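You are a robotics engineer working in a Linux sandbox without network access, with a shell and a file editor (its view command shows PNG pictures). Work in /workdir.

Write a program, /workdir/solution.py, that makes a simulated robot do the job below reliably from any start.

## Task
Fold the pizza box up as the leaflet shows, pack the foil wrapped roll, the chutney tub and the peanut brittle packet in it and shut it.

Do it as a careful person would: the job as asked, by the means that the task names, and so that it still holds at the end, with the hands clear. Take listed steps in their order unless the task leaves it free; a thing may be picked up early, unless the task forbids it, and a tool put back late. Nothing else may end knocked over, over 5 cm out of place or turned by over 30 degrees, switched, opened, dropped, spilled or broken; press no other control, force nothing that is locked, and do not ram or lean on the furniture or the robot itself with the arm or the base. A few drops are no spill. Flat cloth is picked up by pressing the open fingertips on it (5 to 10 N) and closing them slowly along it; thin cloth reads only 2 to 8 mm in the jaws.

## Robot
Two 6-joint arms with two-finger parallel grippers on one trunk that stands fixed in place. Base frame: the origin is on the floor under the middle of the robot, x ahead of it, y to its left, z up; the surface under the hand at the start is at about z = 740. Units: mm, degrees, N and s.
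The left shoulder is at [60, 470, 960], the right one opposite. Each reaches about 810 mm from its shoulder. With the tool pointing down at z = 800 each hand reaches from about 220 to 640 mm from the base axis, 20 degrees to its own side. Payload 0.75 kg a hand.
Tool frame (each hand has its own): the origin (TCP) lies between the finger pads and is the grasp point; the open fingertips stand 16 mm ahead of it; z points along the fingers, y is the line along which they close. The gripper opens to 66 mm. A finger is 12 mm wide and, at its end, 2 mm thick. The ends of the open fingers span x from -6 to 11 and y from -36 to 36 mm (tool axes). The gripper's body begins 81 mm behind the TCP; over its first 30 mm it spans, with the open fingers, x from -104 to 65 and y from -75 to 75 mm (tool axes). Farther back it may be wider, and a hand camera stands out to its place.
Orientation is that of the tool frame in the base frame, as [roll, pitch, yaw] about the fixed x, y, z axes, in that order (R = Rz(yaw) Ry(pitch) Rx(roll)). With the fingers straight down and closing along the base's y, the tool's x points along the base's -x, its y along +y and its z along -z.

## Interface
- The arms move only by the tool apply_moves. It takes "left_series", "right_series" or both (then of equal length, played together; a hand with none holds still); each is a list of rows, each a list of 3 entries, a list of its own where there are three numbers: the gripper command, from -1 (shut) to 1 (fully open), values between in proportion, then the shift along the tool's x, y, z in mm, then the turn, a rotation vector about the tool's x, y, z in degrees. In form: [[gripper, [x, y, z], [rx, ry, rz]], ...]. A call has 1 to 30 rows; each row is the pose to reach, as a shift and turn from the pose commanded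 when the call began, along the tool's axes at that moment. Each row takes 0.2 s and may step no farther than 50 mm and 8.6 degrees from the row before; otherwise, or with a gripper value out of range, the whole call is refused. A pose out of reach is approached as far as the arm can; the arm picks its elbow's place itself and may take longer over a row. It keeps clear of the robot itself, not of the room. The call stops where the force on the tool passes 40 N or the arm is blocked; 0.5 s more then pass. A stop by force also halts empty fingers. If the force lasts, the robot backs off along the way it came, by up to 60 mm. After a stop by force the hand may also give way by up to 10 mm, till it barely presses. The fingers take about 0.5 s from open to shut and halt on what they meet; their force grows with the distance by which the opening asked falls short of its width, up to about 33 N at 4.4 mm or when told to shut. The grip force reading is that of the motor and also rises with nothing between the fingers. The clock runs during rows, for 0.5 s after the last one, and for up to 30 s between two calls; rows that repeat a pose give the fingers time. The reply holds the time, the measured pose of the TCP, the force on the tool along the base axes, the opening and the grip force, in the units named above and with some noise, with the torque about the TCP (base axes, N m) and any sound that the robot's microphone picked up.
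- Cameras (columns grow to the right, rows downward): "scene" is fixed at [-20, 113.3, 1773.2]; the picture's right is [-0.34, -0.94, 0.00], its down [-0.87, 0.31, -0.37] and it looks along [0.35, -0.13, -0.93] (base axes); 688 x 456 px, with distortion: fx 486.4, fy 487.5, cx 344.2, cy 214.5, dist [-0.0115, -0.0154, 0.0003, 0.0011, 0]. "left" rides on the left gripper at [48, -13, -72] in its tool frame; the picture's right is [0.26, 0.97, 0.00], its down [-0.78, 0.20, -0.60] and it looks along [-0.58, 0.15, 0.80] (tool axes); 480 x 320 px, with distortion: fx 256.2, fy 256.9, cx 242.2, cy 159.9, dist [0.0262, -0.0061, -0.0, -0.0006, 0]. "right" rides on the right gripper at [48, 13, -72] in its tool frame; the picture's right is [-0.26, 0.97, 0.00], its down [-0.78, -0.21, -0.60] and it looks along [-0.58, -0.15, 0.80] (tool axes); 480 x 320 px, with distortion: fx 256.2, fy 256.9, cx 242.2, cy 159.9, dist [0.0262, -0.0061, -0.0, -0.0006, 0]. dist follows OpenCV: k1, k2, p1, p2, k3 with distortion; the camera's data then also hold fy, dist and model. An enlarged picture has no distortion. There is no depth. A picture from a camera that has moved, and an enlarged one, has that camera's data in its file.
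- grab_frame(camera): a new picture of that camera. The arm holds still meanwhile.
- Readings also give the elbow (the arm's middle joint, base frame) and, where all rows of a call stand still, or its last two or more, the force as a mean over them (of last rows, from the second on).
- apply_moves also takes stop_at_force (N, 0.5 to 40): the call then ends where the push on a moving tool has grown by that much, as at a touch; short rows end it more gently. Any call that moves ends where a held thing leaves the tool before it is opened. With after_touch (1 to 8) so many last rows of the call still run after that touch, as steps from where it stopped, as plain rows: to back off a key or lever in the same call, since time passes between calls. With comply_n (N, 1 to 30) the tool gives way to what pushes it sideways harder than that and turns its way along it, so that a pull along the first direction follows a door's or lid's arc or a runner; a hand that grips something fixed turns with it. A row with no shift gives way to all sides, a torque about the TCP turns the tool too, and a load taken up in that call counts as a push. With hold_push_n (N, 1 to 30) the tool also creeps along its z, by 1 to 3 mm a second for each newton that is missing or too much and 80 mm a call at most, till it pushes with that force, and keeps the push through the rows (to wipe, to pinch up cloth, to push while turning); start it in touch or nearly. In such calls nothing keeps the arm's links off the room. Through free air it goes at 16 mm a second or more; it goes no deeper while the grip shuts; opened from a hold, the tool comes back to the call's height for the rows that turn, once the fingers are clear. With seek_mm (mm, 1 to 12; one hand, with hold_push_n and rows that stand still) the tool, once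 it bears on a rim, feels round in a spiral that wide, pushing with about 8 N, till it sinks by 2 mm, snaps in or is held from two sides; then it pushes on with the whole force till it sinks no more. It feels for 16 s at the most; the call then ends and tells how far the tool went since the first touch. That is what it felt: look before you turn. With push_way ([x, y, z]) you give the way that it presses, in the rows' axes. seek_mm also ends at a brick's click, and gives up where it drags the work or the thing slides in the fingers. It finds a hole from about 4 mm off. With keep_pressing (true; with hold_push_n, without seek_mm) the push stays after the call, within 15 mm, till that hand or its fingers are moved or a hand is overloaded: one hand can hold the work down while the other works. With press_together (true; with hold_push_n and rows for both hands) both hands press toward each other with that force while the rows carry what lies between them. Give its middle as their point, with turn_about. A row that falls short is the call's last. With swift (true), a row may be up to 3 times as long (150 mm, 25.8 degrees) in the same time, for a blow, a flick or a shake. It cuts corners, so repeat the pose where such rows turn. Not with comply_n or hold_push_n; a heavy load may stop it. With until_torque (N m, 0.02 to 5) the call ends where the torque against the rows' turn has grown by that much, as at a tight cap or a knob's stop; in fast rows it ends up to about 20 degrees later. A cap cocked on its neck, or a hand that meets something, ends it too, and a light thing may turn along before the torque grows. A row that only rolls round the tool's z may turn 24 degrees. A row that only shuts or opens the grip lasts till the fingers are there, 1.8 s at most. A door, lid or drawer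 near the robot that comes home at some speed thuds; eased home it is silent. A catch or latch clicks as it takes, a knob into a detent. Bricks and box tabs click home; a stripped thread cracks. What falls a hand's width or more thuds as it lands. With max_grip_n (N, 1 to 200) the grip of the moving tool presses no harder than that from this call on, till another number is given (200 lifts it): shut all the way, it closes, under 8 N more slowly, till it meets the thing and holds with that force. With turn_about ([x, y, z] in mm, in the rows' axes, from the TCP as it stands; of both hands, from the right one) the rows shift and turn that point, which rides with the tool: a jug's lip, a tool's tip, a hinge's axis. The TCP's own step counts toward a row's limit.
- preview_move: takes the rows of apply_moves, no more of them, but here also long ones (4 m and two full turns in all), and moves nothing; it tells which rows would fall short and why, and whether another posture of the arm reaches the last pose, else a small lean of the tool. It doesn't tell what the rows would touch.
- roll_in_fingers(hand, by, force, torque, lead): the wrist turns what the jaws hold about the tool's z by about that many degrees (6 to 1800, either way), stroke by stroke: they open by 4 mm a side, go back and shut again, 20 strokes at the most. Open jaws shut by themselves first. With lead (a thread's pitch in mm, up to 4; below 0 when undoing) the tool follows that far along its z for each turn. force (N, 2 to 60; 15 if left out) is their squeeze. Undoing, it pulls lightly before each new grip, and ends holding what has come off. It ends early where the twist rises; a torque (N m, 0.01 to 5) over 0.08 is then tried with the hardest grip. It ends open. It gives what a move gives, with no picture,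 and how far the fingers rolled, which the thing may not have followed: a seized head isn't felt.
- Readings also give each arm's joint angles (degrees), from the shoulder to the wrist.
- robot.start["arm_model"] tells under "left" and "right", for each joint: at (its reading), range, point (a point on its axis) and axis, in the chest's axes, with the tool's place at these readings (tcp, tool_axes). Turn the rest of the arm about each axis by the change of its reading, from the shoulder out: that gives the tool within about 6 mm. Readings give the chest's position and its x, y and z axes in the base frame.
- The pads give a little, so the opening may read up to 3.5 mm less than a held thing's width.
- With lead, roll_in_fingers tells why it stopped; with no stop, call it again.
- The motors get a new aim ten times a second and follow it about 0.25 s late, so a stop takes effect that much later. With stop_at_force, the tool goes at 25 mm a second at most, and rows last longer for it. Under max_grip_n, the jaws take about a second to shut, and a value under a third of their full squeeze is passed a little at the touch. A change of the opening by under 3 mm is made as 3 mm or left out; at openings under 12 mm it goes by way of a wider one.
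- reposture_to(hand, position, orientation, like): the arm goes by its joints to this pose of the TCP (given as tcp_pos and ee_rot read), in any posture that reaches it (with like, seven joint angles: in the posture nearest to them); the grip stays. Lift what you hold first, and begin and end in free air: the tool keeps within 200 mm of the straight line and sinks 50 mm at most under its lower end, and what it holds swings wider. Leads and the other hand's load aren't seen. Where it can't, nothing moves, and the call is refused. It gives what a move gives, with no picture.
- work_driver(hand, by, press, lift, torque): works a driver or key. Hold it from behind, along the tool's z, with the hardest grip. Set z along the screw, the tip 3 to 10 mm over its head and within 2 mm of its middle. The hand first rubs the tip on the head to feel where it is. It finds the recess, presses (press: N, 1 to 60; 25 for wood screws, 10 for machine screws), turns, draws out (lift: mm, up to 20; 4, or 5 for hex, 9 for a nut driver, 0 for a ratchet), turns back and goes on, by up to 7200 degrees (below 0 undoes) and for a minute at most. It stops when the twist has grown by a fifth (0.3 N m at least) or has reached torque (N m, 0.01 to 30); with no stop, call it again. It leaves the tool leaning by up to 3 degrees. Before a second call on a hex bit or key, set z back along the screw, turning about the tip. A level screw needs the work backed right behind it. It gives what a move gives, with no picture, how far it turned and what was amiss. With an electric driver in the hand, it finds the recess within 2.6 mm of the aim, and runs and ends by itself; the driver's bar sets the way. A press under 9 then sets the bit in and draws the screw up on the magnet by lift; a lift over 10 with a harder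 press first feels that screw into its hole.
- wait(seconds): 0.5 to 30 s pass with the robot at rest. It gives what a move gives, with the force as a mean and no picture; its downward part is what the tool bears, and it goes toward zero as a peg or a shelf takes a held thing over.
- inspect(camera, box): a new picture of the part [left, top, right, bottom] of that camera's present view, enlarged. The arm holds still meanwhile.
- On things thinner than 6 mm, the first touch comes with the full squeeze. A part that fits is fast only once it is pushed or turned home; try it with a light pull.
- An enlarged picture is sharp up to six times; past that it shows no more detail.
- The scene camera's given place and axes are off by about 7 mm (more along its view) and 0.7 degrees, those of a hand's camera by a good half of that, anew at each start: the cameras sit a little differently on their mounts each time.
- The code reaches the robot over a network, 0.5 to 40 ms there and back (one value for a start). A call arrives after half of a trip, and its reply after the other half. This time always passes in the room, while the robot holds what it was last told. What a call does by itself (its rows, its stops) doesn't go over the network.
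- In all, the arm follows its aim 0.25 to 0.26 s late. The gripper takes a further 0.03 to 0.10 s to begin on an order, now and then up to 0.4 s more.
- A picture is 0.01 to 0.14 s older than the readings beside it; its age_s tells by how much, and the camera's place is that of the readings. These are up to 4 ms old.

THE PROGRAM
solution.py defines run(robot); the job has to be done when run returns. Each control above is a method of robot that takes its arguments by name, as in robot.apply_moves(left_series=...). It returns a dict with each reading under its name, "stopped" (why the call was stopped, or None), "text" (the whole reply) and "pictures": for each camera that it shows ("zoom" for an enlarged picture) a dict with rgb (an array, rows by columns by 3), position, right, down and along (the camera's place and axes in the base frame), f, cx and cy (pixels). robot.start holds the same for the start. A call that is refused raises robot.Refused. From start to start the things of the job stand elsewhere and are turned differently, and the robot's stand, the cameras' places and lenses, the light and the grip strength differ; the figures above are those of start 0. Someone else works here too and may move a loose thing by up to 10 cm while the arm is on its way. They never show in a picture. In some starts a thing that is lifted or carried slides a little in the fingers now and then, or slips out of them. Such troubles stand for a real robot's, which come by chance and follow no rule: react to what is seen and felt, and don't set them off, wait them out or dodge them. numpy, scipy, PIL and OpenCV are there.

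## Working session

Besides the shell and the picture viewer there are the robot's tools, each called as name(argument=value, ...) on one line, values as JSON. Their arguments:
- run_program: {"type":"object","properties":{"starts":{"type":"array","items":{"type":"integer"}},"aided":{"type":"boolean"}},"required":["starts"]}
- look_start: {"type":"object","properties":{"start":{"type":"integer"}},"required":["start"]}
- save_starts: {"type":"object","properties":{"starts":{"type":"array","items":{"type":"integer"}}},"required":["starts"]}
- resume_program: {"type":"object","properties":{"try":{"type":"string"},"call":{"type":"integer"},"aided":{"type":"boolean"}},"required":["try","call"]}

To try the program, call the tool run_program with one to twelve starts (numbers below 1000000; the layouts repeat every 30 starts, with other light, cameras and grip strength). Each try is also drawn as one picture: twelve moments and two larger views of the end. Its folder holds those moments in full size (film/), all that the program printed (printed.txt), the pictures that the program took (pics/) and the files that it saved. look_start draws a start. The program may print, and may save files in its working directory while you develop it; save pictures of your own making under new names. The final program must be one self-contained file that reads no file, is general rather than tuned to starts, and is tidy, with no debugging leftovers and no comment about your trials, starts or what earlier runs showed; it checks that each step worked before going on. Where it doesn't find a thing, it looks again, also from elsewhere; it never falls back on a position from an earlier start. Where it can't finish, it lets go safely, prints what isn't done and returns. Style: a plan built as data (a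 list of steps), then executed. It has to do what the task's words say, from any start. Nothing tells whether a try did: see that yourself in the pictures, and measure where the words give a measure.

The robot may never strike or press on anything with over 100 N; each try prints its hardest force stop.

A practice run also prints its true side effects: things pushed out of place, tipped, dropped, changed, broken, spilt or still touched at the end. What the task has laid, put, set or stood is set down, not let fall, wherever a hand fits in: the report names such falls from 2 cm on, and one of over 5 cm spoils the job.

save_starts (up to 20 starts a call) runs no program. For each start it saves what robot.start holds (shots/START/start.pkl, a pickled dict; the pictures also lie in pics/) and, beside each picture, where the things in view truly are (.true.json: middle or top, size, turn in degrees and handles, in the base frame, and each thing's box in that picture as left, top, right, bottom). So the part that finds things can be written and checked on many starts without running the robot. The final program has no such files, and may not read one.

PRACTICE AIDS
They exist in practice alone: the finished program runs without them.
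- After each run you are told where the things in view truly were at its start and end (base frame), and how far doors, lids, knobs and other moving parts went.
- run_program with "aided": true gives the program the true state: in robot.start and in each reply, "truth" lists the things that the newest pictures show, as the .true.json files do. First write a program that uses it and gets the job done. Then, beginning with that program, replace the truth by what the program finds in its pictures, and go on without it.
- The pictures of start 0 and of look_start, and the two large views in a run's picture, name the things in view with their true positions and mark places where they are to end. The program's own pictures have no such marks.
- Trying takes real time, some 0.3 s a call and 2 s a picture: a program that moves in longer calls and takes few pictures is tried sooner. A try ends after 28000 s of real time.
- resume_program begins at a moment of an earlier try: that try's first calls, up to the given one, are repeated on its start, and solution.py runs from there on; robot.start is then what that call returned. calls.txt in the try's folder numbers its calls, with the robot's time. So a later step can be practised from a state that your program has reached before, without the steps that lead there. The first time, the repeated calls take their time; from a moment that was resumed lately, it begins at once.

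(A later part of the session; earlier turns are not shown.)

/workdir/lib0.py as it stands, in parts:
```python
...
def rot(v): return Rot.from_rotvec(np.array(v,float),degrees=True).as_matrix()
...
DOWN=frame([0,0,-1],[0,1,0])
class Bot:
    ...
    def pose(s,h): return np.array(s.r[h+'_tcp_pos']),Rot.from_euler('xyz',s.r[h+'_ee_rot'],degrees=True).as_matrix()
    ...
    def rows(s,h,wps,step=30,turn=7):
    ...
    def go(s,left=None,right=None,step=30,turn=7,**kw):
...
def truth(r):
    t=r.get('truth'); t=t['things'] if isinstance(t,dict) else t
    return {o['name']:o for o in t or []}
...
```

View /workdir/tmp/a.png

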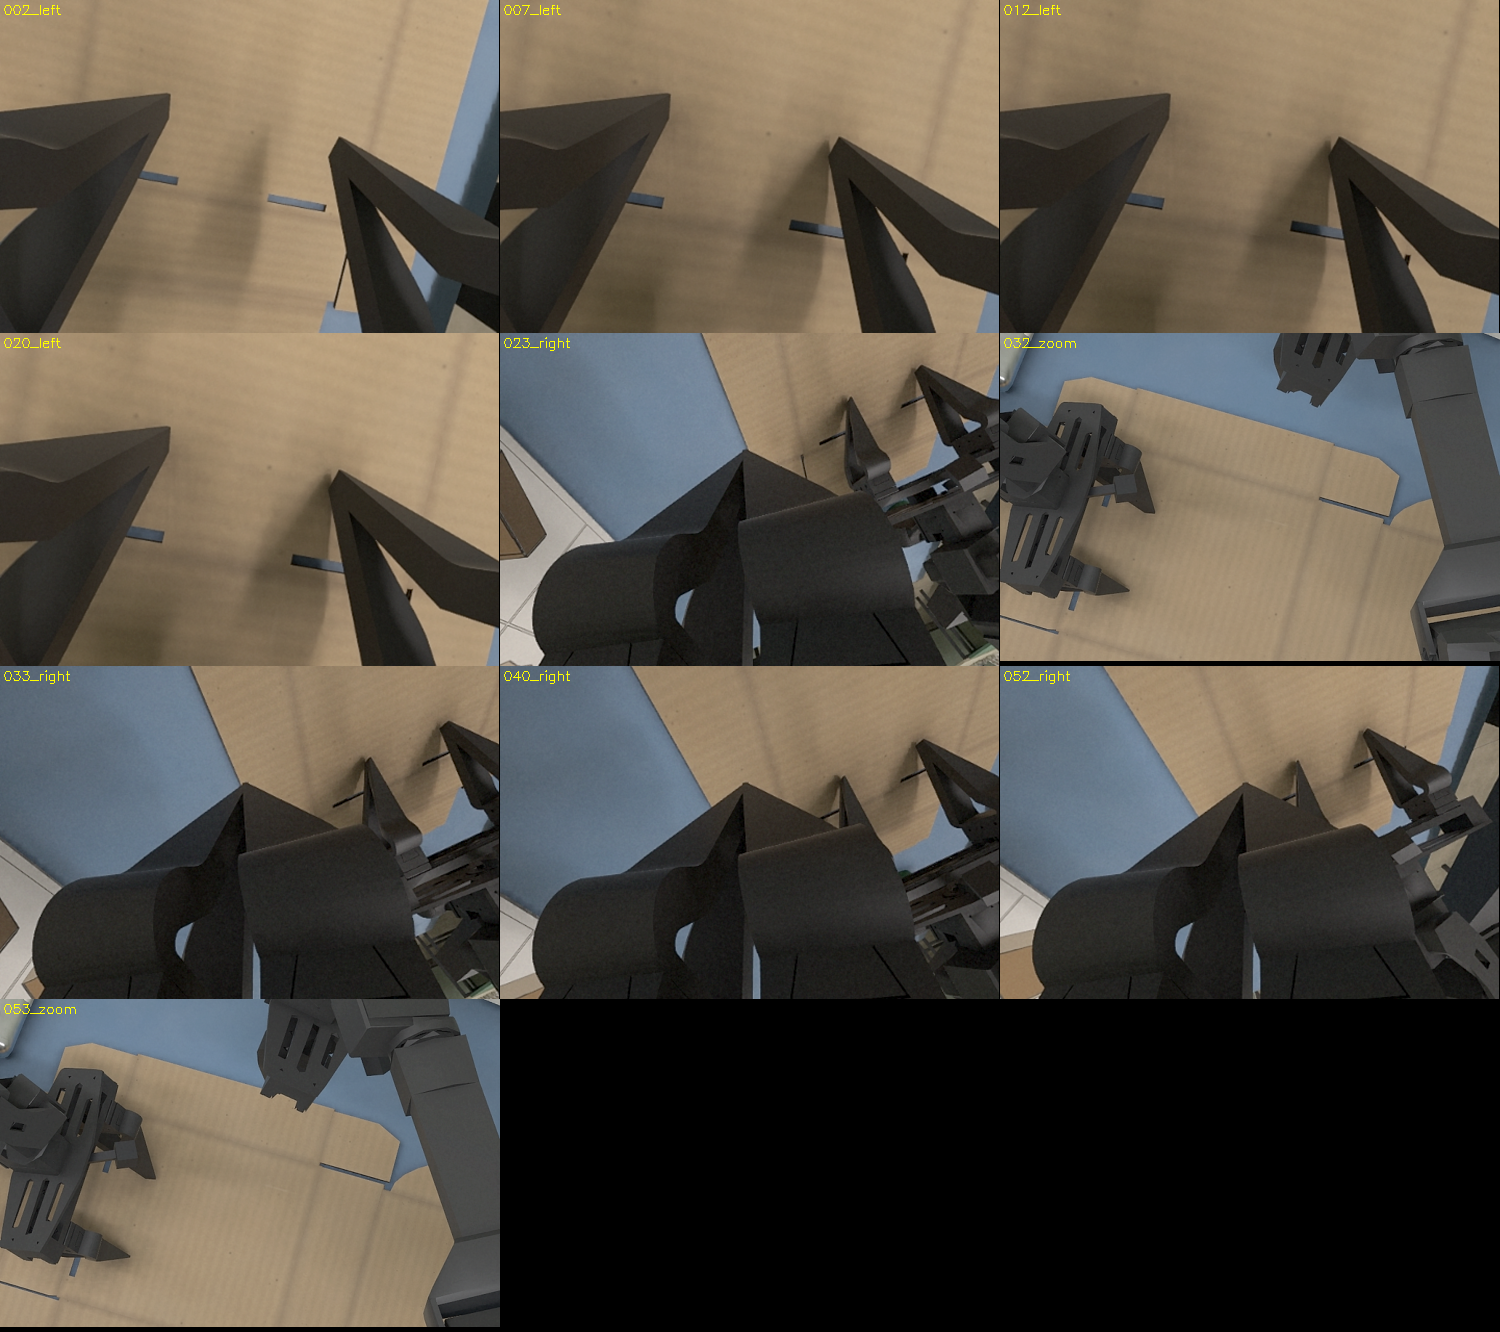

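```bash
cd /workdir
cat >> lib0.py <<'EOF'
JOINTS=(0,1,3,4,5,6)
class Kin:
    def __init__(s,m):
        s.at=np.array(m['at'])[list(JOINTS)]; s.pt=np.array(m['point'])[list(JOINTS)]+[0,0,960]; s.ax=np.array(m['axis'])[list(JOINTS)]
        s.ax/=np.linalg.norm(s.ax,axis=1)[:,None]
        s.rng=np.array(m['range'])[list(JOINTS)]; s.p=np.array(m['tcp'])+[0,0,960]; s.R=Rot.from_matrix(np.array(m['tool_axes']).T).as_matrix()
    def fk(s,q):
        R=np.eye(3); t=np.zeros(3); P=[];A=[]
        for a,p,d in zip(s.ax,s.pt,np.radians(q-s.at)):
            P.append(R@p+t); A.append(R@a); Q=cv2.Rodrigues(a*d)[0]; t=t+R@(p-Q@p); R=R@Q
        return R@s.p+t,R@s.R,np.array(P),np.array(A)
    def ik(s,p,R,q):
        q=np.array(q,float)
        for _ in range(60):
            p0,R0,P,A=s.fk(q); e=np.r_[p-p0,200*cv2.Rodrigues(R@R0.T)[0].ravel()]
            if np.linalg.norm(e)<0.05: return q
            J=np.r_[np.cross(A,p0-P).T,200*A.T]; d=np.linalg.solve(J.T@J+25*np.eye(6),J.T@e)
            q+=np.degrees(d*min(1,0.3/np.abs(d).max()))
        return None
    def ok(s,q,m=4): return q is not None and np.all(q>s.rng[:,0]+m) and np.all(q<s.rng[:,1]-m) and q[2]>32
def joints(r,h): return np.array(r[h+'_joint angles'])[list(JOINTS)]
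EOF
cat > exp.py <<'EOF'
def run(robot):
    b=Bot(robot)
    T=truth(robot.start); c=np.array(T['pizza box']['centre']); c[2]=740; B=rot([0,0,T['pizza box']['yaw']-180])
    W=lambda x,y,z: c+B@np.array([x,y,z],float)
    rng=np.random.default_rng(1); log=[]
    park={'left':[350,430,1050],'right':[400,-600,1050]}
    b.go(left=[(park['left'],DOWN)],right=[(park['right'],DOWN)])
    log.append(('scene',b.r,robot.grab_frame(camera='scene')))
    for h in ('left','right'):
        K=Kin(robot.start['arm_model'][h]); print(K.fk(joints(b.r,h))[0],b.pose(h)[0])
        b.go(**{h:[([350,0,1000],DOWN)]})
        n=0
        while n<30:
            R=rot([rng.uniform(-40,40),rng.uniform(-30,30),0])@rot([0,0,rng.uniform(-130,130)])@DOWN
            p=np.array([rng.uniform(290,440),rng.uniform(-220,100),rng.uniform(810,900)])
            cp=p+R@[48,0,-72]; d=R@[-.45,0,.9]; g=B.T@(cp+d*(740-cp[2])/d[2]-c)
            if abs(g[0])>110 or not -300<g[1]<160 or -60<g[1]<30 or d[2]>-.6: continue
            w=p-200*R[:,2]
            if w[0]<250 or w[0]>470: continue
            q=joints(b.r,h); ok=True
            for pp,RR,_ in b.rows(h,[(p,R)],60,15):
                q=K.ik(pp,RR,q)
                if not K.ok(q) or abs(q[4])<15: ok=False;break
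            if not ok: continue
            b.go(**{h:[(p,R),(p,R)]}); n+=1
            e=np.linalg.norm(b.pose(h)[0]-p)
            if e>8: print(b.r['text']); b.cmd[h]=b.pose(h)
            o=robot.grab_frame(camera=h); log.append((h,b.r,o,b.cmd[h]))
        b.go(**{h:[([350,0,1000],DOWN),(park[h],DOWN)]})
    pickle.dump((robot.start,log),open('log.pkl','wb'))
EOF
cat lib0.py exp.py > solution.py
```

```text
(no output)
```

run_program(starts=[28,12], aided=true)

```text
start 28: the program ran to its end; ended at 230 s after 126 calls; force stops 0; side effects: none; picture: runs/006_start28/film.png
truly, at the start (base frame, mm): pizza box middle [367.0, -97.0, 741.0], turned -177.0 degrees; foil wrapped roll middle [512.0, 101.0, 752.0], turned -179.0 degrees; pizza box inside top [367.0, -99.0, 743.0], turned -177.0 degrees; chutney tub middle [312.0, 158.0, 752.0], turned 116.0 degrees; peanut brittle packet middle [435.0, 197.0, 749.0], turned -162.0 degrees; pizza box right side middle [260.0, -103.0, 741.0], turned to -0.0 degrees (shut 90.0, open 0.0); pizza box back wall middle [374.0, -209.0, 741.0], turned to -0.0 degrees (shut 90.0, open 0.0); pizza box right back ear middle [267.0, -215.0, 741.0], turned to 0.0 degrees (shut 90.0, open 0.0); pizza box front wall middle [361.0, 15.0, 741.0], turned to -0.0 degrees (shut 90.0, open 0.0); pizza box left side middle [474.0, -91.0, 741.0], turned to -0.0 degrees (shut 90.0, open 0.0); pizza box right front ear middle [254.0, 9.0, 741.0], turned to -0.0 degrees (shut 90.0, open 0.0); pizza box wall top middle [359.0, 44.0, 741.0], turned to -0.0 degrees (shut 90.0, open 0.0); pizza box left back ear middle [480.0, -202.0, 741.0], turned to 0.0 degrees (shut 90.0, open 0.0); pizza box inner wall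 middle [357.0, 73.0, 741.0], turned to -0.0 degrees (shut 90.0, open 0.0); pizza box lid middle [380.0, -316.0, 741.0], turned to 0.0 degrees (shut 90.0, open 0.0); pizza box left front ear middle [467.0, 22.0, 741.0], turned to -0.0 degrees (shut 90.0, open 0.0)
truly, at the end (base frame, mm): pizza box middle [367.0, -97.0, 741.0], turned -177.0 degrees; foil wrapped roll middle [512.0, 101.0, 752.0], turned -179.0 degrees; pizza box inside top [367.0, -99.0, 743.0], turned -177.0 degrees; chutney tub middle [312.0, 158.0, 752.0], turned 116.0 degrees; peanut brittle packet middle [435.0, 197.0, 749.0], turned -162.0 degrees; pizza box lid flap middle [386.0, -418.0, 741.0], turned to 0.0 degrees (shut 90.0, open 0.0); pizza box lid middle [380.0, -316.0, 741.0], turned to 0.0 degrees (shut 90.0, open 0.0); pizza box left lid wing middle [477.0, -313.0, 741.0], turned to 0.0 degrees (shut 90.0, open 0.0); pizza box right lid wing middle [283.0, -325.0, 741.0], turned to 0.0 degrees (shut 90.0, open 0.0)
truly, parts that move: pizza box right side turns from 90 (shut) to 0 (open) degrees: -0 at the start, -0 to -0 on the way, -0 at the end; pizza box back wall turns from 90 (shut) to 0 (open) degrees: -0 at the start, -0 to -0 on the way, -0 at the end; pizza box right back ear turns from 90 (shut) to 0 (open) degrees: 0 at the start, 0 to 0 on the way, 0 at the end; pizza box front wall turns from 90 (shut) to 0 (open) degrees: -0 at the start, -0 to -0 on the way, -0 at the end; pizza box left side turns from 90 (shut) to 0 (open) degrees: -0 at the start, -0 to -0 on the way, -0 at the end; pizza box right front ear turns from 90 (shut) to 0 (open) degrees: -0 at the start, -0 to -0 on the way, -0 at the end; pizza box wall top turns from 90 (shut) to 0 (open)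 degrees: -0 at the start, -0 to -0 on the way, -0 at the end; pizza box left back ear turns from 90 (shut) to 0 (open) degrees: 0 at the start, 0 to 0 on the way, 0 at the end
 76.6, 64.0]
right_elbow: [229.0, -314.8, 1162.9]
right joints allow a turn about the tool's z of: [110.0, -230.0]
chest position: [0.0, -0.2, 959.9]
chest axes: [[1.0, 0.0, 0.0], [0.0, 1.0, 0.0], [0.0, 0.0, 1.0]]
time_s: 209.4
left_tcp_pos: [348.7, 430.1, 1045.7]
left_ee_rot: [-178.6, -0.2, -179.7]
left_contact_force: [0.6, -1.1, 0.1]
left_wrist_torque: [-0.02, 0.0, 0.0]
left_grip_width: 65.9
left_grip_force: 0.1
left_joint angles: [6.9, -12.6, 0.0, 106.5, 1.5, 86.2, 7.0]
left_elbow: [53.0, 470.9, 1266.2]
right_tcp_pos: [383.9, -69.2, 856.8]
right_ee_rot: [175.6, -18.5, -102.0]
right_contact_force: [-14.8, -19.2, -0.7]
right_wrist_torque: [0.3, -0.12, -0.02]
right_grip_width: 65.9
right_grip_force: 0.1
right_joint angles: [52.5, 55.6, 0.0, 41.1, -3.9, 102.0, -25.0]
right_elbow: [231.0, -247.0, 1081.0]
right joints allow a turn about the tool's z of: [200.0, -150.0]
chest position: [0.0, -0.2, 959.9]
chest axes: [[1.0, 0.0, 0.0], [0.0, 1.0, 0.0], [0.0, 0.0, 1.0]]
time_s: 212.7
left_tcp_pos: [348.7, 430.1, 1045.7]
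left_ee_rot: [-178.6, -0.2, -179.7]
left_contact_force: [-0.3, 0.0, 0.3]
left_wrist_torque: [-0.01, 0.0, -0.01]
left_grip_width: 65.9
left_grip_force: 0.1
left_joint angles: [6.9, -12.6, 0.0, 106.5, 1.5, 86.2, 7.0]
left_elbow: [53.0, 470.9, 1266.2]
right_tcp_pos: [400.1, -34.7, 815.7]
right_ee_rot: [163.8, 4.8, -178.2]
right_contact_force: [11.6, 12.9, -4.8]
right_wrist_torque: [-0.17, 0.29, 0.01]
right_grip_width: 65.9
right_grip_force: 0.0
right_joint angles: [49.3, 39.8, 0.0, 79.2, 10.4, 46.3, 40.5]
right_elbow: [215.0, -290.0, 1152.0]
right joints allow a turn about the tool's z of: [130.0, -210.0]
chest position: [0.0, -0.2, 959.9]
chest axes: [[1.0, 0.0, 0.0], [0.0, 1.0, 0.0], [0.0, 0.0, 1.0]]
time_s: 223.6
left_tcp_pos: [348.7, 430.1, 1045.7]
left_ee_rot: [-178.6, -0.2, -179.7]
left_contact_force: [1.3, -0.2, 0.2]
left_wrist_torque: [-0.04, 0.0, 0.04]
left_grip_width: 65.9
left_grip_force: 0.1
left_joint angles: [6.9, -12.6, 0.0, 106.5, 1.5, 86.2, 7.0]
left_elbow: [53.0, 470.9, 1266.2]
right_tcp_pos: [310.4, -168.2, 906.0]
right_ee_rot: [-169.6, -12.3, 154.0]
right_contact_force: [-8.1, -9.6, -1.7]
right_wrist_torque: [0.22, -0.17, -0.09]
right_grip_width: 65.9
right_grip_force: 0.0
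right_joint angles: [46.1, 21.1, 0.0, 92.6, 8.4, 80.2, 68.5]
right_elbow: [173.0, -352.1, 1219.0]
right joints allow a turn about the tool's z of: [100.0, -240.0]
chest position: [0.0, -0.2, 959.9]
chest axes: [[1.0, 0.0, 0.0], [0.0, 1.0, 0.0], [0.0, 0.0, 1.0]]

start 12: the program ran to its end; ended at 210 s after 127 calls; force stops 0; side effects: none; picture: runs/006_start12/film.png
truly, at the start (base frame, mm): pizza box middle [351.0, -114.0, 741.0], turned 169.0 degrees; foil wrapped roll middle [561.0, 100.0, 752.0], turned -66.0 degrees; pizza box inside top [350.0, -115.0, 743.0], turned 169.0 degrees; chutney tub middle [433.0, 130.0, 752.0], turned 48.0 degrees; peanut brittle packet middle [314.0, 213.0, 749.0], turned 140.0 degrees; pizza box back wall middle [328.0, -224.0, 741.0], turned to -0.0 degrees (shut 90.0, open 0.0); pizza box right side middle [246.0, -93.0, 741.0], turned to -0.0 degrees (shut 90.0, open 0.0); pizza box right back ear middle [224.0, -202.0, 741.0], turned to 0.0 degrees (shut 90.0, open 0.0); pizza box left side middle [456.0, -135.0, 741.0], turned to -0.0 degrees (shut 90.0, open 0.0); pizza box front wall middle [373.0, -4.0, 741.0], turned to -0.0 degrees (shut 90.0, open 0.0); pizza box left back ear middle [433.0, -245.0, 741.0], turned to 0.0 degrees (shut 90.0, open 0.0); pizza box right front ear middle [268.0, 18.0, 741.0], turned to -0.0 degrees (shut 90.0, open 0.0); pizza box wall top middle [379.0, 25.0, 741.0], turned to -0.0 degrees (shut 90.0, open 0.0); pizza box lid middle [307.0, -329.0, 741.0], turned to 0.0 degrees (shut 90.0, open 0.0); pizza box left front ear middle [478.0, -25.0, 741.0], turned to -0.0 degrees (shut 90.0, open 0.0); pizza box inner wall middle [384.0, 52.0, 741.0],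 turned to -0.0 degrees (shut 90.0, open 0.0)
truly, at the end (base frame, mm): pizza box middle [351.0, -114.0, 741.0], turned 169.0 degrees; foil wrapped roll middle [561.0, 100.0, 752.0], turned -66.0 degrees; pizza box inside top [350.0, -115.0, 743.0], turned 169.0 degrees; chutney tub middle [433.0, 130.0, 752.0], turned 48.0 degrees; peanut brittle packet middle [314.0, 213.0, 749.0], turned 140.0 degrees; pizza box lid flap middle [287.0, -429.0, 741.0], turned to 0.0 degrees (shut 90.0, open 0.0); pizza box left lid wing middle [401.0, -351.0, 741.0], turned to 0.0 degrees (shut 90.0, open 0.0); pizza box lid middle [307.0, -329.0, 741.0], turned to 0.0 degrees (shut 90.0, open 0.0)
truly, parts that move: pizza box back wall turns from 90 (shut) to 0 (open) degrees: -0 at the start, -0 to -0 on the way, -0 at the end; pizza box right side turns from 90 (shut) to 0 (open) degrees: -0 at the start, -0 to -0 on the way, -0 at the end; pizza box right back ear turns from 90 (shut) to 0 (open) degrees: 0 at the start, 0 to 0 on the way, 0 at the end; pizza box left side turns from 90 (shut) to 0 (open) degrees: -0 at the start, -0 to -0 on the way, -0 at the end; pizza box front wall turns from 90 (shut) to 0 (open) degrees: -0 at the start, -0 to -0 on the way, -0 at the end; pizza box left back ear turns from 90 (shut) to 0 (open) degrees: 0 at the start, 0 to 0 on the way, 0 at the end; pizza box right front ear turns from 90 (shut) to 0 (open) degrees: -0 at the start, -0 to -0 on the way, -0 at the end; pizza box wall top turns from 90 (shut) to 0 (open) degrees: -0 at the start, -0 to -0 on the way, -0 at the end
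6.7, 109.0, 34.3]
right_elbow: [229.0, -239.2, 1068.0]
right joints allow a turn about the tool's z of: [140.0, -200.0]
chest position: [-0.2, -0.1, 960.1]
chest axes: [[1.0, 0.0, 0.0], [0.0, 1.0, 0.0], [0.0, 0.0, 1.0]]
time_s: 170.9
left_tcp_pos: [354.0, 428.9, 1049.7]
left_ee_rot: [-179.2, -0.3, 179.9]
left_contact_force: [0.5, -0.2, -0.6]
left_wrist_torque: [-0.03, 0.04, 0.01]
left_grip_width: 66.0
left_grip_force: 0.0
left_joint angles: [7.4, -11.6, 0.0, 104.8, 0.9, 87.1, 7.2]
left_elbow: [58.0, 470.0, 1266.1]
right_tcp_pos: [312.3, -97.9, 840.1]
right_ee_rot: [155.4, 3.2, 168.7]
right_contact_force: [-1.0, -0.7, -4.9]
right_wrist_torque: [-0.04, 0.02, 0.09]
right_grip_width: 66.0
right_grip_force: 0.1
right_joint angles: [52.2, 18.2, 0.0, 114.8, 19.8, 24.8, 46.4]
right_elbow: [152.0, -350.9, 1226.0]
right joints allow a turn about the tool's z of: [130.0, -220.0]
chest position: [-0.2, -0.1, 960.1]
chest axes: [[1.0, 0.0, 0.0], [0.0, 1.0, 0.0], [0.0, 0.0, 1.0]]
time_s: 174.1
left_tcp_pos: [354.0, 428.9, 1049.7]
left_ee_rot: [-179.1, -0.3, 179.9]
left_contact_force: [0.7, -0.1, 0.2]
left_wrist_torque: [0.04, 0.0, 0.02]
left_grip_width: 66.0
left_grip_force: 0.1
left_joint angles: [7.4, -11.6, 0.0, 104.8, 0.9, 87.1, 7.2]
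left_elbow: [58.0, 470.0, 1266.1]
right_tcp_pos: [311.5, -145.6, 848.4]
right_ee_rot: [-175.5, -6.0, 93.1]
right_contact_force: [-7.8, -9.0, 0.1]
right_wrist_torque: [0.13, -0.27, 0.05]
right_grip_width: 66.0
right_grip_force: 0.0
right_joint angles: [48.6, 20.6, 0.0, 104.8, 9.3, 53.9, 129.9]
right_elbow: [167.1, -349.0, 1220.1]
right joints allow a turn about the tool's z of: [40.0, -300.0]
chest position: [-0.2, -0.1, 960.1]
chest axes: [[1.0, 0.0, 0.0], [0.0, 1.0, 0.0], [0.0, 0.0, 1.0]]
time_s: 181.5
left_tcp_pos: [353.9, 428.9, 1049.8]
left_ee_rot: [-179.1, -0.3, 179.9]
left_contact_force: [-0.5, -0.4, 0.6]
left_wrist_torque: [0.02, -0.01, -0.01]
left_grip_width: 66.0
left_grip_force: 0.0
left_joint angles: [7.4, -11.6, 0.0, 104.8, 0.9, 87.1, 7.2]
left_elbow: [58.0, 470.0, 1266.1]
right_tcp_pos: [352.5, -38.0, 858.7]
right_ee_rot: [151.3, 8.6, 158.1]
right_contact_force: [8.0, 11.3, -4.0]
right_wrist_torque: [-0.22, 0.23, -0.04]
right_grip_width: 66.0
right_grip_force: 0.0
right_joint angles: [56.6, 24.7, 0.0, 101.1, -4.5, 24.5, 79.9]
right_elbow: [159.0, -319.9, 1208.0]
right joints allow a turn about the tool's z of: [90.0, -250.0]
chest position: [-0.2, -0.1, 960.1]
chest axes: [[1.0, 0.0, 0.0], [0.0, 1.0, 0.0], [0.0, 0.0, 1.0]]
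```

```bash
cd /workdir; ls runs/006_start28; python3 -c "
from lib0 import *
for s in (28,12):
  st,log=pickle.load(open(f'runs/006_start{s}/log.pkl','rb'))
  for l in log[1:][:: 1 if s==28 else 5]:
    h,r,o,cmd=l
    R=Rot.from_euler('xyz',r[h+'_ee_rot'],degrees=True).as_matrix()
    print(h[0],np.array(r[h+'_tcp_pos'])-cmd[0],Rot.from_matrix(R@cmd[1].T).as_rotvec(degrees=True),joints(r,h).round(),r['stopped'] or '')
print(o.keys())
" | head -48; grep -v "^left_\|^right_\|^chest\|^time\|joints allow" runs/006_start28/printed.txt | head
```

```text
calls.txt
film
film.png
log.pkl
pics
printed.txt
solution.py
l [ 1.2 -1.2  2.2] [ 0.2 -0.2 -0.2] [ 50.  28.  99. -10.  18. 151.] 
l [ 2.7  1.5 -0.5] [ 0.4 -0.3  0.3] [ 67.  55.  46. -27.  86.  39.] 
l [ 0.9  0.8 -7.6] [1.  0.3 0.2] [ 49.  32.  90.   8.  52. -81.] 
l [0. 0. 0.] [0. 0. 0.] [ 55.  25. 104.   9.  19.  63.] 
l [0. 0. 0.] [0. 0. 0.] [ 61.  41.  79. -23.  34. 140.] 
l [-0.3 -1.8 -1. ] [-0.1  0.3 -0.2] [57. 53. 46. 14. 57. 36.] 
l [-1.2 -0.2  0.1] [-0.1 -0.1 -0.3] [67. 58. 39.  2. 63. 75.] 
l [0. 0. 0.] [0. 0. 0.] [41. 43. 76. 26. 52. 98.] 
l [-0.8  1.  -3.1] [0.2 0.1 0.1] [ 61.  35.  79.  -5.  52. 120.] 
l [0. 0. 0.] [0. 0. 0.] [50. 51. 54. 13. 77.  3.] 
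l [ 0.2  0.6 -2.1] [ 0.2  0.3 -0.6] [ 66.  60.  40. -22.  74.  77.] 
l [-0.1  1.8 -5.2] [0.4 0.  0.2] [44. 46. 67. 19. 81.  9.] 
l [0. 0. 0.] [0. 0. 0.] [ 59.  34.  87.  -4.  44. 138.] 
l [-0.2 -2.3 -1.3] [0.1 0.1 0.4] [ 59.  20.  99.   4.  44. -30.] 
l [0. 0. 0.] [0. 0. 0.] [62. 51. 43.  5. 92. 83.] 
l [0. 0. 0.] [0. 0. 0.] [ 47.  20. 102.  34.  46. 109.] 
l [0. 0. 0.] [0. 0. 0.] [ 48.  37.  74.   4.  50. -34.] 
l [0. 0. 0.] [0. 0. 0.] [44. 35. 82. 43. 43. 75.] 
l [0. 0. 0.] [0. 0. 0.] [ 60.  55.  50.  22.  59. -10.] 
l [ 0.6 -0.5  0.4] [-0.5 -0.2  0.1] [45. 55. 45. 10. 86.  2.] 
l [ 0.1  0.7 -7.9] [0.6 0.5 0.3] [ 54.  31.  81.   6.  77. -48.] 
l [0. 0. 0.] [0. 0. 0.] [ 52.  31.  84.   8.  66. -56.] 
l [0. 0. 0.] [0. 0. 0.] [ 48.  40.  71.  10.  61. 115.] 
l [0. 0. 0.] [0. 0. 0.] [ 46.  37.  73.  19.  88. -21.] 
l [0. 0. 0.] [0. 0. 0.] [ 59.  40.  69.  -8.  75. -52.] 
l [ 0.7  1.3 -5.4] [ 0.5 -0.1 -0.7] [ 50.  42.  72.  16.  61. -22.] 
l [ 1.7  3.6 -2.2] [ 0.3 -0.1  0.4] [ 50.  50.  60.  24.  81. -82.] 
l [0. 0. 0.] [0. 0. 0.] [48. 42. 79. 25. 68. -4.] 
l [0. 0. 0.] [0. 0. 0.] [64. 53. 54.  1. 32. 79.] 
l [ 0.  -0.1 -7.6] [0.1 0.5 0.2] [ 54.  25.  90.   9.  54. -29.] 
r [-1.6  0.4 -6.9] [-0.7  0.6 -0.1] [ 57.  30.  93. -17.  36.   3.] 
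r [1.1 1.4 1.5] [ 0.1 -0.3  0.5] [58. 55. 35. -3. 96. 89.] 
r [0. 0. 0.] [0. 0. 0.] [47. 45. 54. 11. 84. 68.] 
r [-2.2  0.5  2.7] [ 0.  -0.1  0.4] [ 51.  27.  91.   4.  27. 151.] 
r [0. 0. 0.] [0. 0. 0.] [ 52.  46.  49.  11.  87. -24.] 
r [0. 0. 0.] [0. 0. 0.] [ 54.  36.  90.  18.  54. -50.] 
r [0. 0. 0.] [0. 0. 0.] [ 70.  49.  55. -26.  71.  63.] 
r [-0.3  4.2 -6.3] [-0.3  0.6  0.1] [ 54.  46.  69.   3. 101.  73.] 
r [-0.9  2.6  0.3] [ 0.2  0.3 -0.4] [ 42.  34.  84.  19.  48. -87.] 
r [-1.3  4.  -4.4] [-0.2  0.4  0.1] [ 47.  24. 105.  18.  58.  79.] 
r [0.6 0.7 1.9] [-0.   0.4 -0.8] [58. 32. 93. -4. 48. 20.] 
r [-0.7  2.5  0.4] [-0.1  0.   0.3] [55. 41. 79. 28. 49. 33.] 
r [2.1 7.5 1.2] [ 0.8  0.2 -0.1] [ 59.  36.  88. -12.  74. 104.] 
r [0. 0. 0.] [0. 0. 0.] [ 50.  34.  84. -22.  89.  42.] 
r [0. 0. 0.] [0. 0. 0.] [ 40.  28.  93.  20.  42. -91.] 
r [ 2.   0.  -7.2] [-0.5  0.5  0.1] [ 54.  27. 102.  -9.  28. -56.] 
r [ 3.9  2.2 -3.6] [0.4 0.  0.4] [42. 30. 83.  7. 87. 64.] 
r [-0.6 -2.  -0.3] [ 0.1 -0.  -0.3] [42. 48. 55. -4. 93. 38.] 
[ 349.   429.  1050.9] [ 348.9  429.4 1050.9]
[ 398.2 -600.5 1045.1] [ 398.4 -600.2 1044.7]
```

```bash
cd /workdir; cat > vis0.py <<'EOF'
import numpy as np, cv2
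from scipy.spatial import cKDTree
from scipy.ndimage import map_coordinates
CARD=2.8; TABLE=740.0; MID=CARD/2
def rod(v): return cv2.Rodrigues(np.asarray(v,float))[0]
def mirror(half): return half+[(-x,y) for x,y in half[::-1]]
def make_panels():
    P={}
    P['base']=(None,None,None,mirror([(81.5,-86.5),(81.5,86.5)]))
    P['FW']=('base',(0,86.5),(1,0),mirror([(81.5,86.5),(82.7,93),(82.7,137.6)]))
    P['WT']=('FW',(0,137.6),(1,0),mirror([(78.5,137.6),(78.5,144.3)]))
    P['IW']=('WT',(0,144.3),(1,0),mirror([(78.5,144.3),(75.5,192),(62,192),(60,195),(30,195),(28,192)]))
    P['BW']=('base',(0,-86.5),(-1,0),mirror([(81,-137.7),(81,-86.5)]))
    P['LID']=('BW',(0,-137.7),(-1,0),mirror([(77,-300),(77,-137.7)]))
    P['flap']=('LID',(0,-300),(-1,0),mirror([(60,-343),(71.5,-300)]))
    for s,S,n in ((1,'LS','l'),(-1,'RS','r')):
        f=lambda pts:[(s*x,y) for x,y in pts][::s]
        P[S]=('base',(s*81.5,0),(0,-s),f([(81.5,-83.2),(132,-83.2),(132,83.2),(81.5,83.2)]))
        ear=[(84.7,83.2),(130.2,83.2),(130.2,121),(120.2,142),(84.7,142)]
        P[n+'fe']=(S,(s*107,83.2),(1,0),f(ear))
        P[n+'be']=(S,(s*107,-83.2),(-1,0),f([(x,-y) for x,y in ear[::-1]]))
        P[n+'w']=('LID',(s*77,-219),(0,-s),f([(77,-293),(119.6,-277),(119.6,-191),(111,-175),(101,-160),(92,-150.5),(84,-145.5),(77,-144)]))
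    return P
PANELS=make_panels()
SLOTS=[[(s*x,y) for x,y in [(26.5,77),(26.5,81.5),(63,81.5),(63,77)]][::s] for s in (1,-1)]
def panel_poses(ang):
    T={}
    for n,(par,piv,ax,_) in PANELS.items():
        M=np.eye(4)
        if par:
            R=rod(np.radians(ang.get(n,0))*np.array([*ax,0.])); p=np.array([*piv,MID]); M[:3,:3]=R; M[:3,3]=p-R@p; M=T[par]@M
        T[n]=M
    return T
def edge_samples():
    pts,tan,own=[],[],[]
    for i,(n,v) in enumerate(PANELS.items()):
        for poly in [v[3]]+(SLOTS if n=='base' else []):
            poly=np.array(poly,float)
            for a,b in zip(poly,np.roll(poly,-1,0)):
                L=np.linalg.norm(b-a); k=max(1,int(L/1.5))
                for z in (0,CARD):
                    for t in (np.arange(k)+.5)/k: pts.append([*(a+t*(b-a)),z]); tan.append([*(b-a)/L,0]); own.append(i)
    return np.array(pts),np.array(tan),np.array(own)
EP,ET,EO=edge_samples()
class View:
    def __init__(s,pic):
        s.rgb=pic['rgb']; s.f=pic['f']; s.K=np.array([[pic['f'],0,pic['cx']],[0,pic.get('fy',pic['f']),pic['cy']],[0,0,1.]])
        s.dist=np.array(pic.get('dist',np.zeros(5)),float)
        U,_,V=np.linalg.svd(np.c_[pic['right'],pic['down'],pic['along']]); s.T=np.eye(4); s.T[:3,:3]=U@V; s.T[:3,3]=pic['position']
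    def normal(s,uv): return cv2.undistortPoints(np.asarray(uv,float).reshape(-1,1,2),s.K,s.dist).reshape(-1,2)
    def pixels(s,Pc): return cv2.projectPoints(np.asarray(Pc,float).reshape(-1,1,3),np.zeros(3),np.zeros(3),s.K,s.dist)[0].reshape(-1,2)
    def outline(s):
        im=cv2.GaussianBlur(s.rgb.astype(np.float32),(0,0),0.7); D=im[...,0]-im[...,2]; C=D/(im.sum(2)+20)
        out=[]
        for ax in (0,1):
            a,b=(D[:-1],D[1:]) if ax==0 else (D[:,:-1],D[:,1:])
            v,u=np.nonzero(a*b<0); t=a[v,u]/(a[v,u]-b[v,u]); out.append(np.c_[u+t*ax,v+t*(1-ax)])
        uv=np.vstack(out); G=cv2.GaussianBlur(np.clip(C,-.12,.12),(0,0),1.2); gy,gx=np.gradient(G)
        at=lambda I,p: map_coordinates(I,p.T[::-1],order=1,mode='nearest')
        n=-np.c_[at(gx,uv),at(gy,uv)]; n/=np.linalg.norm(n,axis=1)[:,None]+1e-9
        inner=np.maximum(at(C,uv-2*n),at(C,uv-3.5*n)); outer=np.minimum(at(C,uv+2*n),at(C,uv+3.5*n))
        bright=at(im[...,0],uv-5*n)
        card=np.median(im[...,0][(C>.1)&(C<.3)]) if np.any((C>.1)&(C<.3)) else 255
        ok=(inner>.085)&(at(C,uv-5*n)<.33)&(outer<-.07)&(bright>.5*card)
        s.uv=uv[ok]; s.n=n[ok]; s.xy=s.normal(s.uv)*s.f if ok.any() else np.zeros((0,2))
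def place(idx,ang):
    T=np.array(list(panel_poses(ang).values()))[EO[idx]]
    return np.einsum('nij,nj->ni',T[:,:3,:3],EP[idx])+T[:,:3,3],T
def silhouette(view,M,ang):
    """indices of edge samples on the outline, their pixel places and outward normals. M: box->camera"""
    P,T=place(np.arange(len(EP)),ang); Pc=P@M[:3,:3].T+M[:3,3]; t=np.einsum('nij,nj->ni',T[:,:3,:3],ET)@M[:3,:3].T
    z=np.maximum(Pc[:,2],1); xy=Pc[:,:2]/z[:,None]; d=t[:,:2]-xy*t[:,2:]; d/=np.linalg.norm(d,axis=1)[:,None]+1e-9
    n=np.c_[d[:,1],-d[:,0]]; xy=xy*view.f; H,W=view.rgb.shape[:2]; m=80; off=view.K[:2,2]+m
    mask=np.zeros((2*(H+2*m),2*(W+2*m)),np.uint8)
    for (name,v),Tp in zip(PANELS.items(),panel_poses(ang).values()):
        A=M@Tp
        def draw(poly,zs,val):
            Q=np.array([[x,y,z] for z in zs for x,y in poly])@A[:3,:3].T+A[:3,3]
            return ((Q[:,:2]/np.maximum(Q[:,2:],10)*view.f+off)*2*16).clip(-1e7,1e7).astype(np.int32)
        if name=='base':
            cv2.fillConvexPoly(mask,cv2.convexHull(draw(v[3],(0,CARD),1)),1,shift=4)
            for sl in SLOTS: cv2.fillConvexPoly(mask,draw(sl,(MID,),0),0,shift=4)
        elif name=='IW':
            for zz in (0,MID,CARD): cv2.fillPoly(mask,[draw(v[3],(zz,),1)],1,shift=4)
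        else: cv2.fillConvexPoly(mask,cv2.convexHull(draw(v[3],(0,CARD),1)),1,shift=4)
    def free(p):
        q=np.round((p+off)*2).astype(int); ok=(q[:,0]>=0)&(q[:,1]>=0)&(q[:,0]<mask.shape[1])&(q[:,1]<mask.shape[0])
        out=np.zeros(len(p),bool); out[ok]=mask[q[ok,1],q[ok,0]]==0; return out
    a,b=free(xy+1.0*n),free(xy-1.0*n); n=np.where(a[:,None],n,-n); idx=np.nonzero((a!=b)&(Pc[:,2]>15))[0]
    return idx,xy[idx],n[idx]
def fit_camera(view,M,ang={},radii=(60,40,25,15,8,5,3,2,1.5,1.5)):
    """M: box->camera, refined"""
    x=np.zeros(6); M0=M.copy()
    def pose(x):
        D=np.eye(4); D[:3,:3]=rod(x[:3]); D[:3,3]=x[3:]; return D@M0
    prior=1/np.array([.07]*3+[12]*3)
    for r in radii:
        idx,xy,n=silhouette(view,pose(x),ang)
        if len(idx)<10 or len(view.xy)<10: return None
        lam=2*r+3
        d,j=cKDTree(np.c_[xy,lam*n]).query(np.c_[view.xy,lam*view.n]); ok=d<2.5*r+3
        P=place(idx[j[ok]],ang)[0]; N=n[j[ok]]; obs=view.xy[ok]
        def res(x):
            A=pose(x); Q=P@A[:3,:3].T+A[:3,3]; return ((Q[:,:2]/Q[:,2:]*view.f-obs)*N).sum(1)
        for _ in range(2):
            e=res(x); J=np.array([(res(x+dx)-e)/dx.sum() for dx in np.diag(1e-3/prior)]).T
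            w=1/(1+(e/(r/2))**2)/(4*r)**2
            H=J.T@(J*w[:,None])+np.diag(prior**2); x=x-np.linalg.solve(H,J.T@(w*e)+prior**2*x)
    e=res(x); return pose(x),np.linalg.inv(H),np.mean(np.abs(e)<1.2)*ok.mean(),len(view.xy),np.sqrt(np.mean(np.minimum(e**2,4)))
def overlay(view,M,ang,k=1):
    im=view.rgb[...,::-1].copy(); im=cv2.resize(im,None,fx=k,fy=k,interpolation=cv2.INTER_CUBIC)
    for (n,v),T in zip(PANELS.items(),panel_poses(ang).values()):
        for poly in [v[3]]+(SLOTS if n=='base' else []):
            poly=np.array(poly); P=np.vstack([np.linspace(a,b,12) for a,b in zip(poly,np.roll(poly,-1,0))]); A=M@T
            Q=np.c_[P,np.full(len(P),CARD)]@A[:3,:3].T+A[:3,3]; ok=(Q[:,2]>10)&(np.linalg.norm(Q[:,:2],axis=1)<1.5*Q[:,2]); uv=(view.pixels(Q)+.5)*k-.5
            for i in range(len(P)-1):
                if ok[i] and ok[i+1]: cv2.line(im,tuple((uv[i]*16).astype(int).tolist()),tuple((uv[i+1]*16).astype(int).tolist()),(0,255,0),1,cv2.LINE_AA,4)
    if hasattr(view,'uv'):
        for u,v in ((view.uv+.5)*k).astype(int): im[min(v,im.shape[0]-1),min(u,im.shape[1]-1)]=(0,0,255)
    return im
EOF
cat > tmp/fit1.py <<'EOF'
import sys,time; sys.path.insert(0,'/workdir')
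from lib0 import *; from vis0 import *
def boxT(T):
    c=np.array(T['pizza box']['centre']); d=np.array(T['pizza box inner wall']['centre'])-np.array(T['pizza box lid']['centre'])
    B=np.eye(4); B[:3,:3]=rod([0,0,np.arctan2(-d[0],d[1])]); B[:3,3]=[c[0],c[1],740]; return B
for run in sys.argv[1:]:
    st,log=pickle.load(open(f'runs/{run}/log.pkl','rb')); B=boxT(truth(st)); out=[]; ims=[]
    for i,l in enumerate(log[1:]):
        h,r,o,cmd=l; v=View(o['pictures'][h]); t0=time.time(); v.outline(); M0=np.linalg.inv(v.T)@B; f=fit_camera(v,M0)
        if f is None: print(h,'none'); continue
        Tc=B@np.linalg.inv(f[0]); 
        if i%5==0: print(h[0],i,Tc[:3,3]-v.T[:3,3],Rot.from_matrix(Tc[:3,:3]@v.T[:3,:3].T).as_rotvec(degrees=True),'sd',np.sqrt(np.diag(f[1]))[3:],'%.2f %d %.2f %.2fs'%(*f[2:],time.time()-t0))
        out.append((h,r,v.T,Tc,f[1:],cmd)); ims.append(overlay(v,f[0],{}))
    pickle.dump((st['arm_model'],out),open(f'runs/{run}/fit.pkl','wb'))
cv2.imwrite('tmp/a.png',np.vstack([np.hstack(ims[i:i+15:5]) for i in (0,15,30)]))
EOF
python3 tmp/fit1.py 006_start12 006_start28
```

```text
l 0 [ 4.6 -2.5 -6.8] [ 0.8 -0.1  0.5] sd [4.  1.5 0.6] 1.00 879 0.23 0.05s
l 5 [ 3.9 -0.9 -6.8] [ 0.6 -0.2  0.4] sd [1.8 1.6 0.6] 0.95 977 0.27 0.04s
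l 10 [ 3.9 -0.6 -6.6] [ 0.7 -0.1  0.4] sd [1.9 1.8 0.7] 0.88 1005 0.27 0.04s
l 15 [ 2.1 -3.3 -5. ] [0.4 0.1 0.3] sd [3.3 3.  1. ] 1.00 717 0.29 0.04s
l 20 [ 1.4  2.4 -5.1] [0.4 0.4 0.5] sd [1.5 1.5 0.6] 0.84 997 0.64 0.05s
l 25 [-0.7  0.3 -6.5] [0.2 0.1 0.3] sd [1.7 1.9 0.5] 0.91 950 0.33 0.05s
r 30 [-5.9 14.  -4.2] [-0.4 -4.5  3.9] sd [2.6 3.2 1.1] 0.73 803 0.79 0.04s
r 35 [-7.7 -2.3 -7.5] [-0.1 -3.4  3.3] sd [4.6 2.4 2.4] 0.90 584 0.66 0.04s
r 40 [-5.8 -5.1 -8.5] [ 0.3 -2.9  3.6] sd [4.4 3.6 1.4] 0.97 467 0.41 0.04s
r 45 [-10.8   2.9 -16.2] [-1.5 -4.4  3.2] sd [3.1 1.6 1.2] 0.99 834 0.23 0.04s
r 50 [-9.7 -0.6 -8.2] [ 0.4 -3.8  4.7] sd [2.8 1.9 1.7] 0.98 591 0.48 0.04s
r 55 [ -9.9   2.5 -12.3] [-0.8 -3.8  3.8] sd [3.9 2.1 0.8] 0.97 549 0.51 0.04s
l 0 [-3.8 -0.4 -2.5] [ 0.2 -0.5  0.5] sd [5.1 5.8 2.3] 0.83 600 0.57 0.04s
l 5 [-2.8 -1.  -3.9] [2.2 0.  1.6] sd [4.6 4.5 2. ] 0.89 572 0.57 0.04s
l 10 [-1.3 -3.3 -3.1] [ 1.  -1.9  2. ] sd [3.8 3.  3.6] 0.75 651 0.81 0.04s
l 15 [-1.2 -0.1 -4.1] [1.5 0.1 0.6] sd [5.4 6.3 3. ] 0.76 645 0.49 0.04s
l 20 [0.  1.1 1.1] [ 2.6 -1.2  1.5] sd [1.9 1.6 0.8] 0.91 883 0.25 0.04s
l 25 [-2.5  1.2 -0.1] [ 2.5 -0.2  1.4] sd [1.3 0.9 0.5] 0.97 874 0.17 0.04s
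r 30 [-6.1 -0.8  1.3] [ 1.2 -0.7  0.7] sd [5.6 2.  3. ] 0.79 742 0.67 0.04s
r 35 [-3.9 -2.2  3.4] [-0.1 -1.4 -0.1] sd [4.  5.2 3.3] 0.72 590 0.19 0.04s
r 40 [-6.7  0.2  3.9] [ 0.5 -0.9  0.4] sd [2.3 1.8 1. ] 0.78 713 0.90 0.04s
r 45 [-4.2 -0.9  2.3] [ 1.  -0.7  0.6] sd [5.1 4.6 1.8] 0.68 756 0.19 0.04s
r 50 [-5.3  7.   0.8] [-0.5 -1.7  0.3] sd [4.2 2.4 3.7] 0.99 510 0.33 0.04s
r 55 [-4.9  1.4  2.9] [ 0.1 -1.8 -0.1] sd [3.7 2.8 1.2] 1.00 803 0.20 0.04s
```

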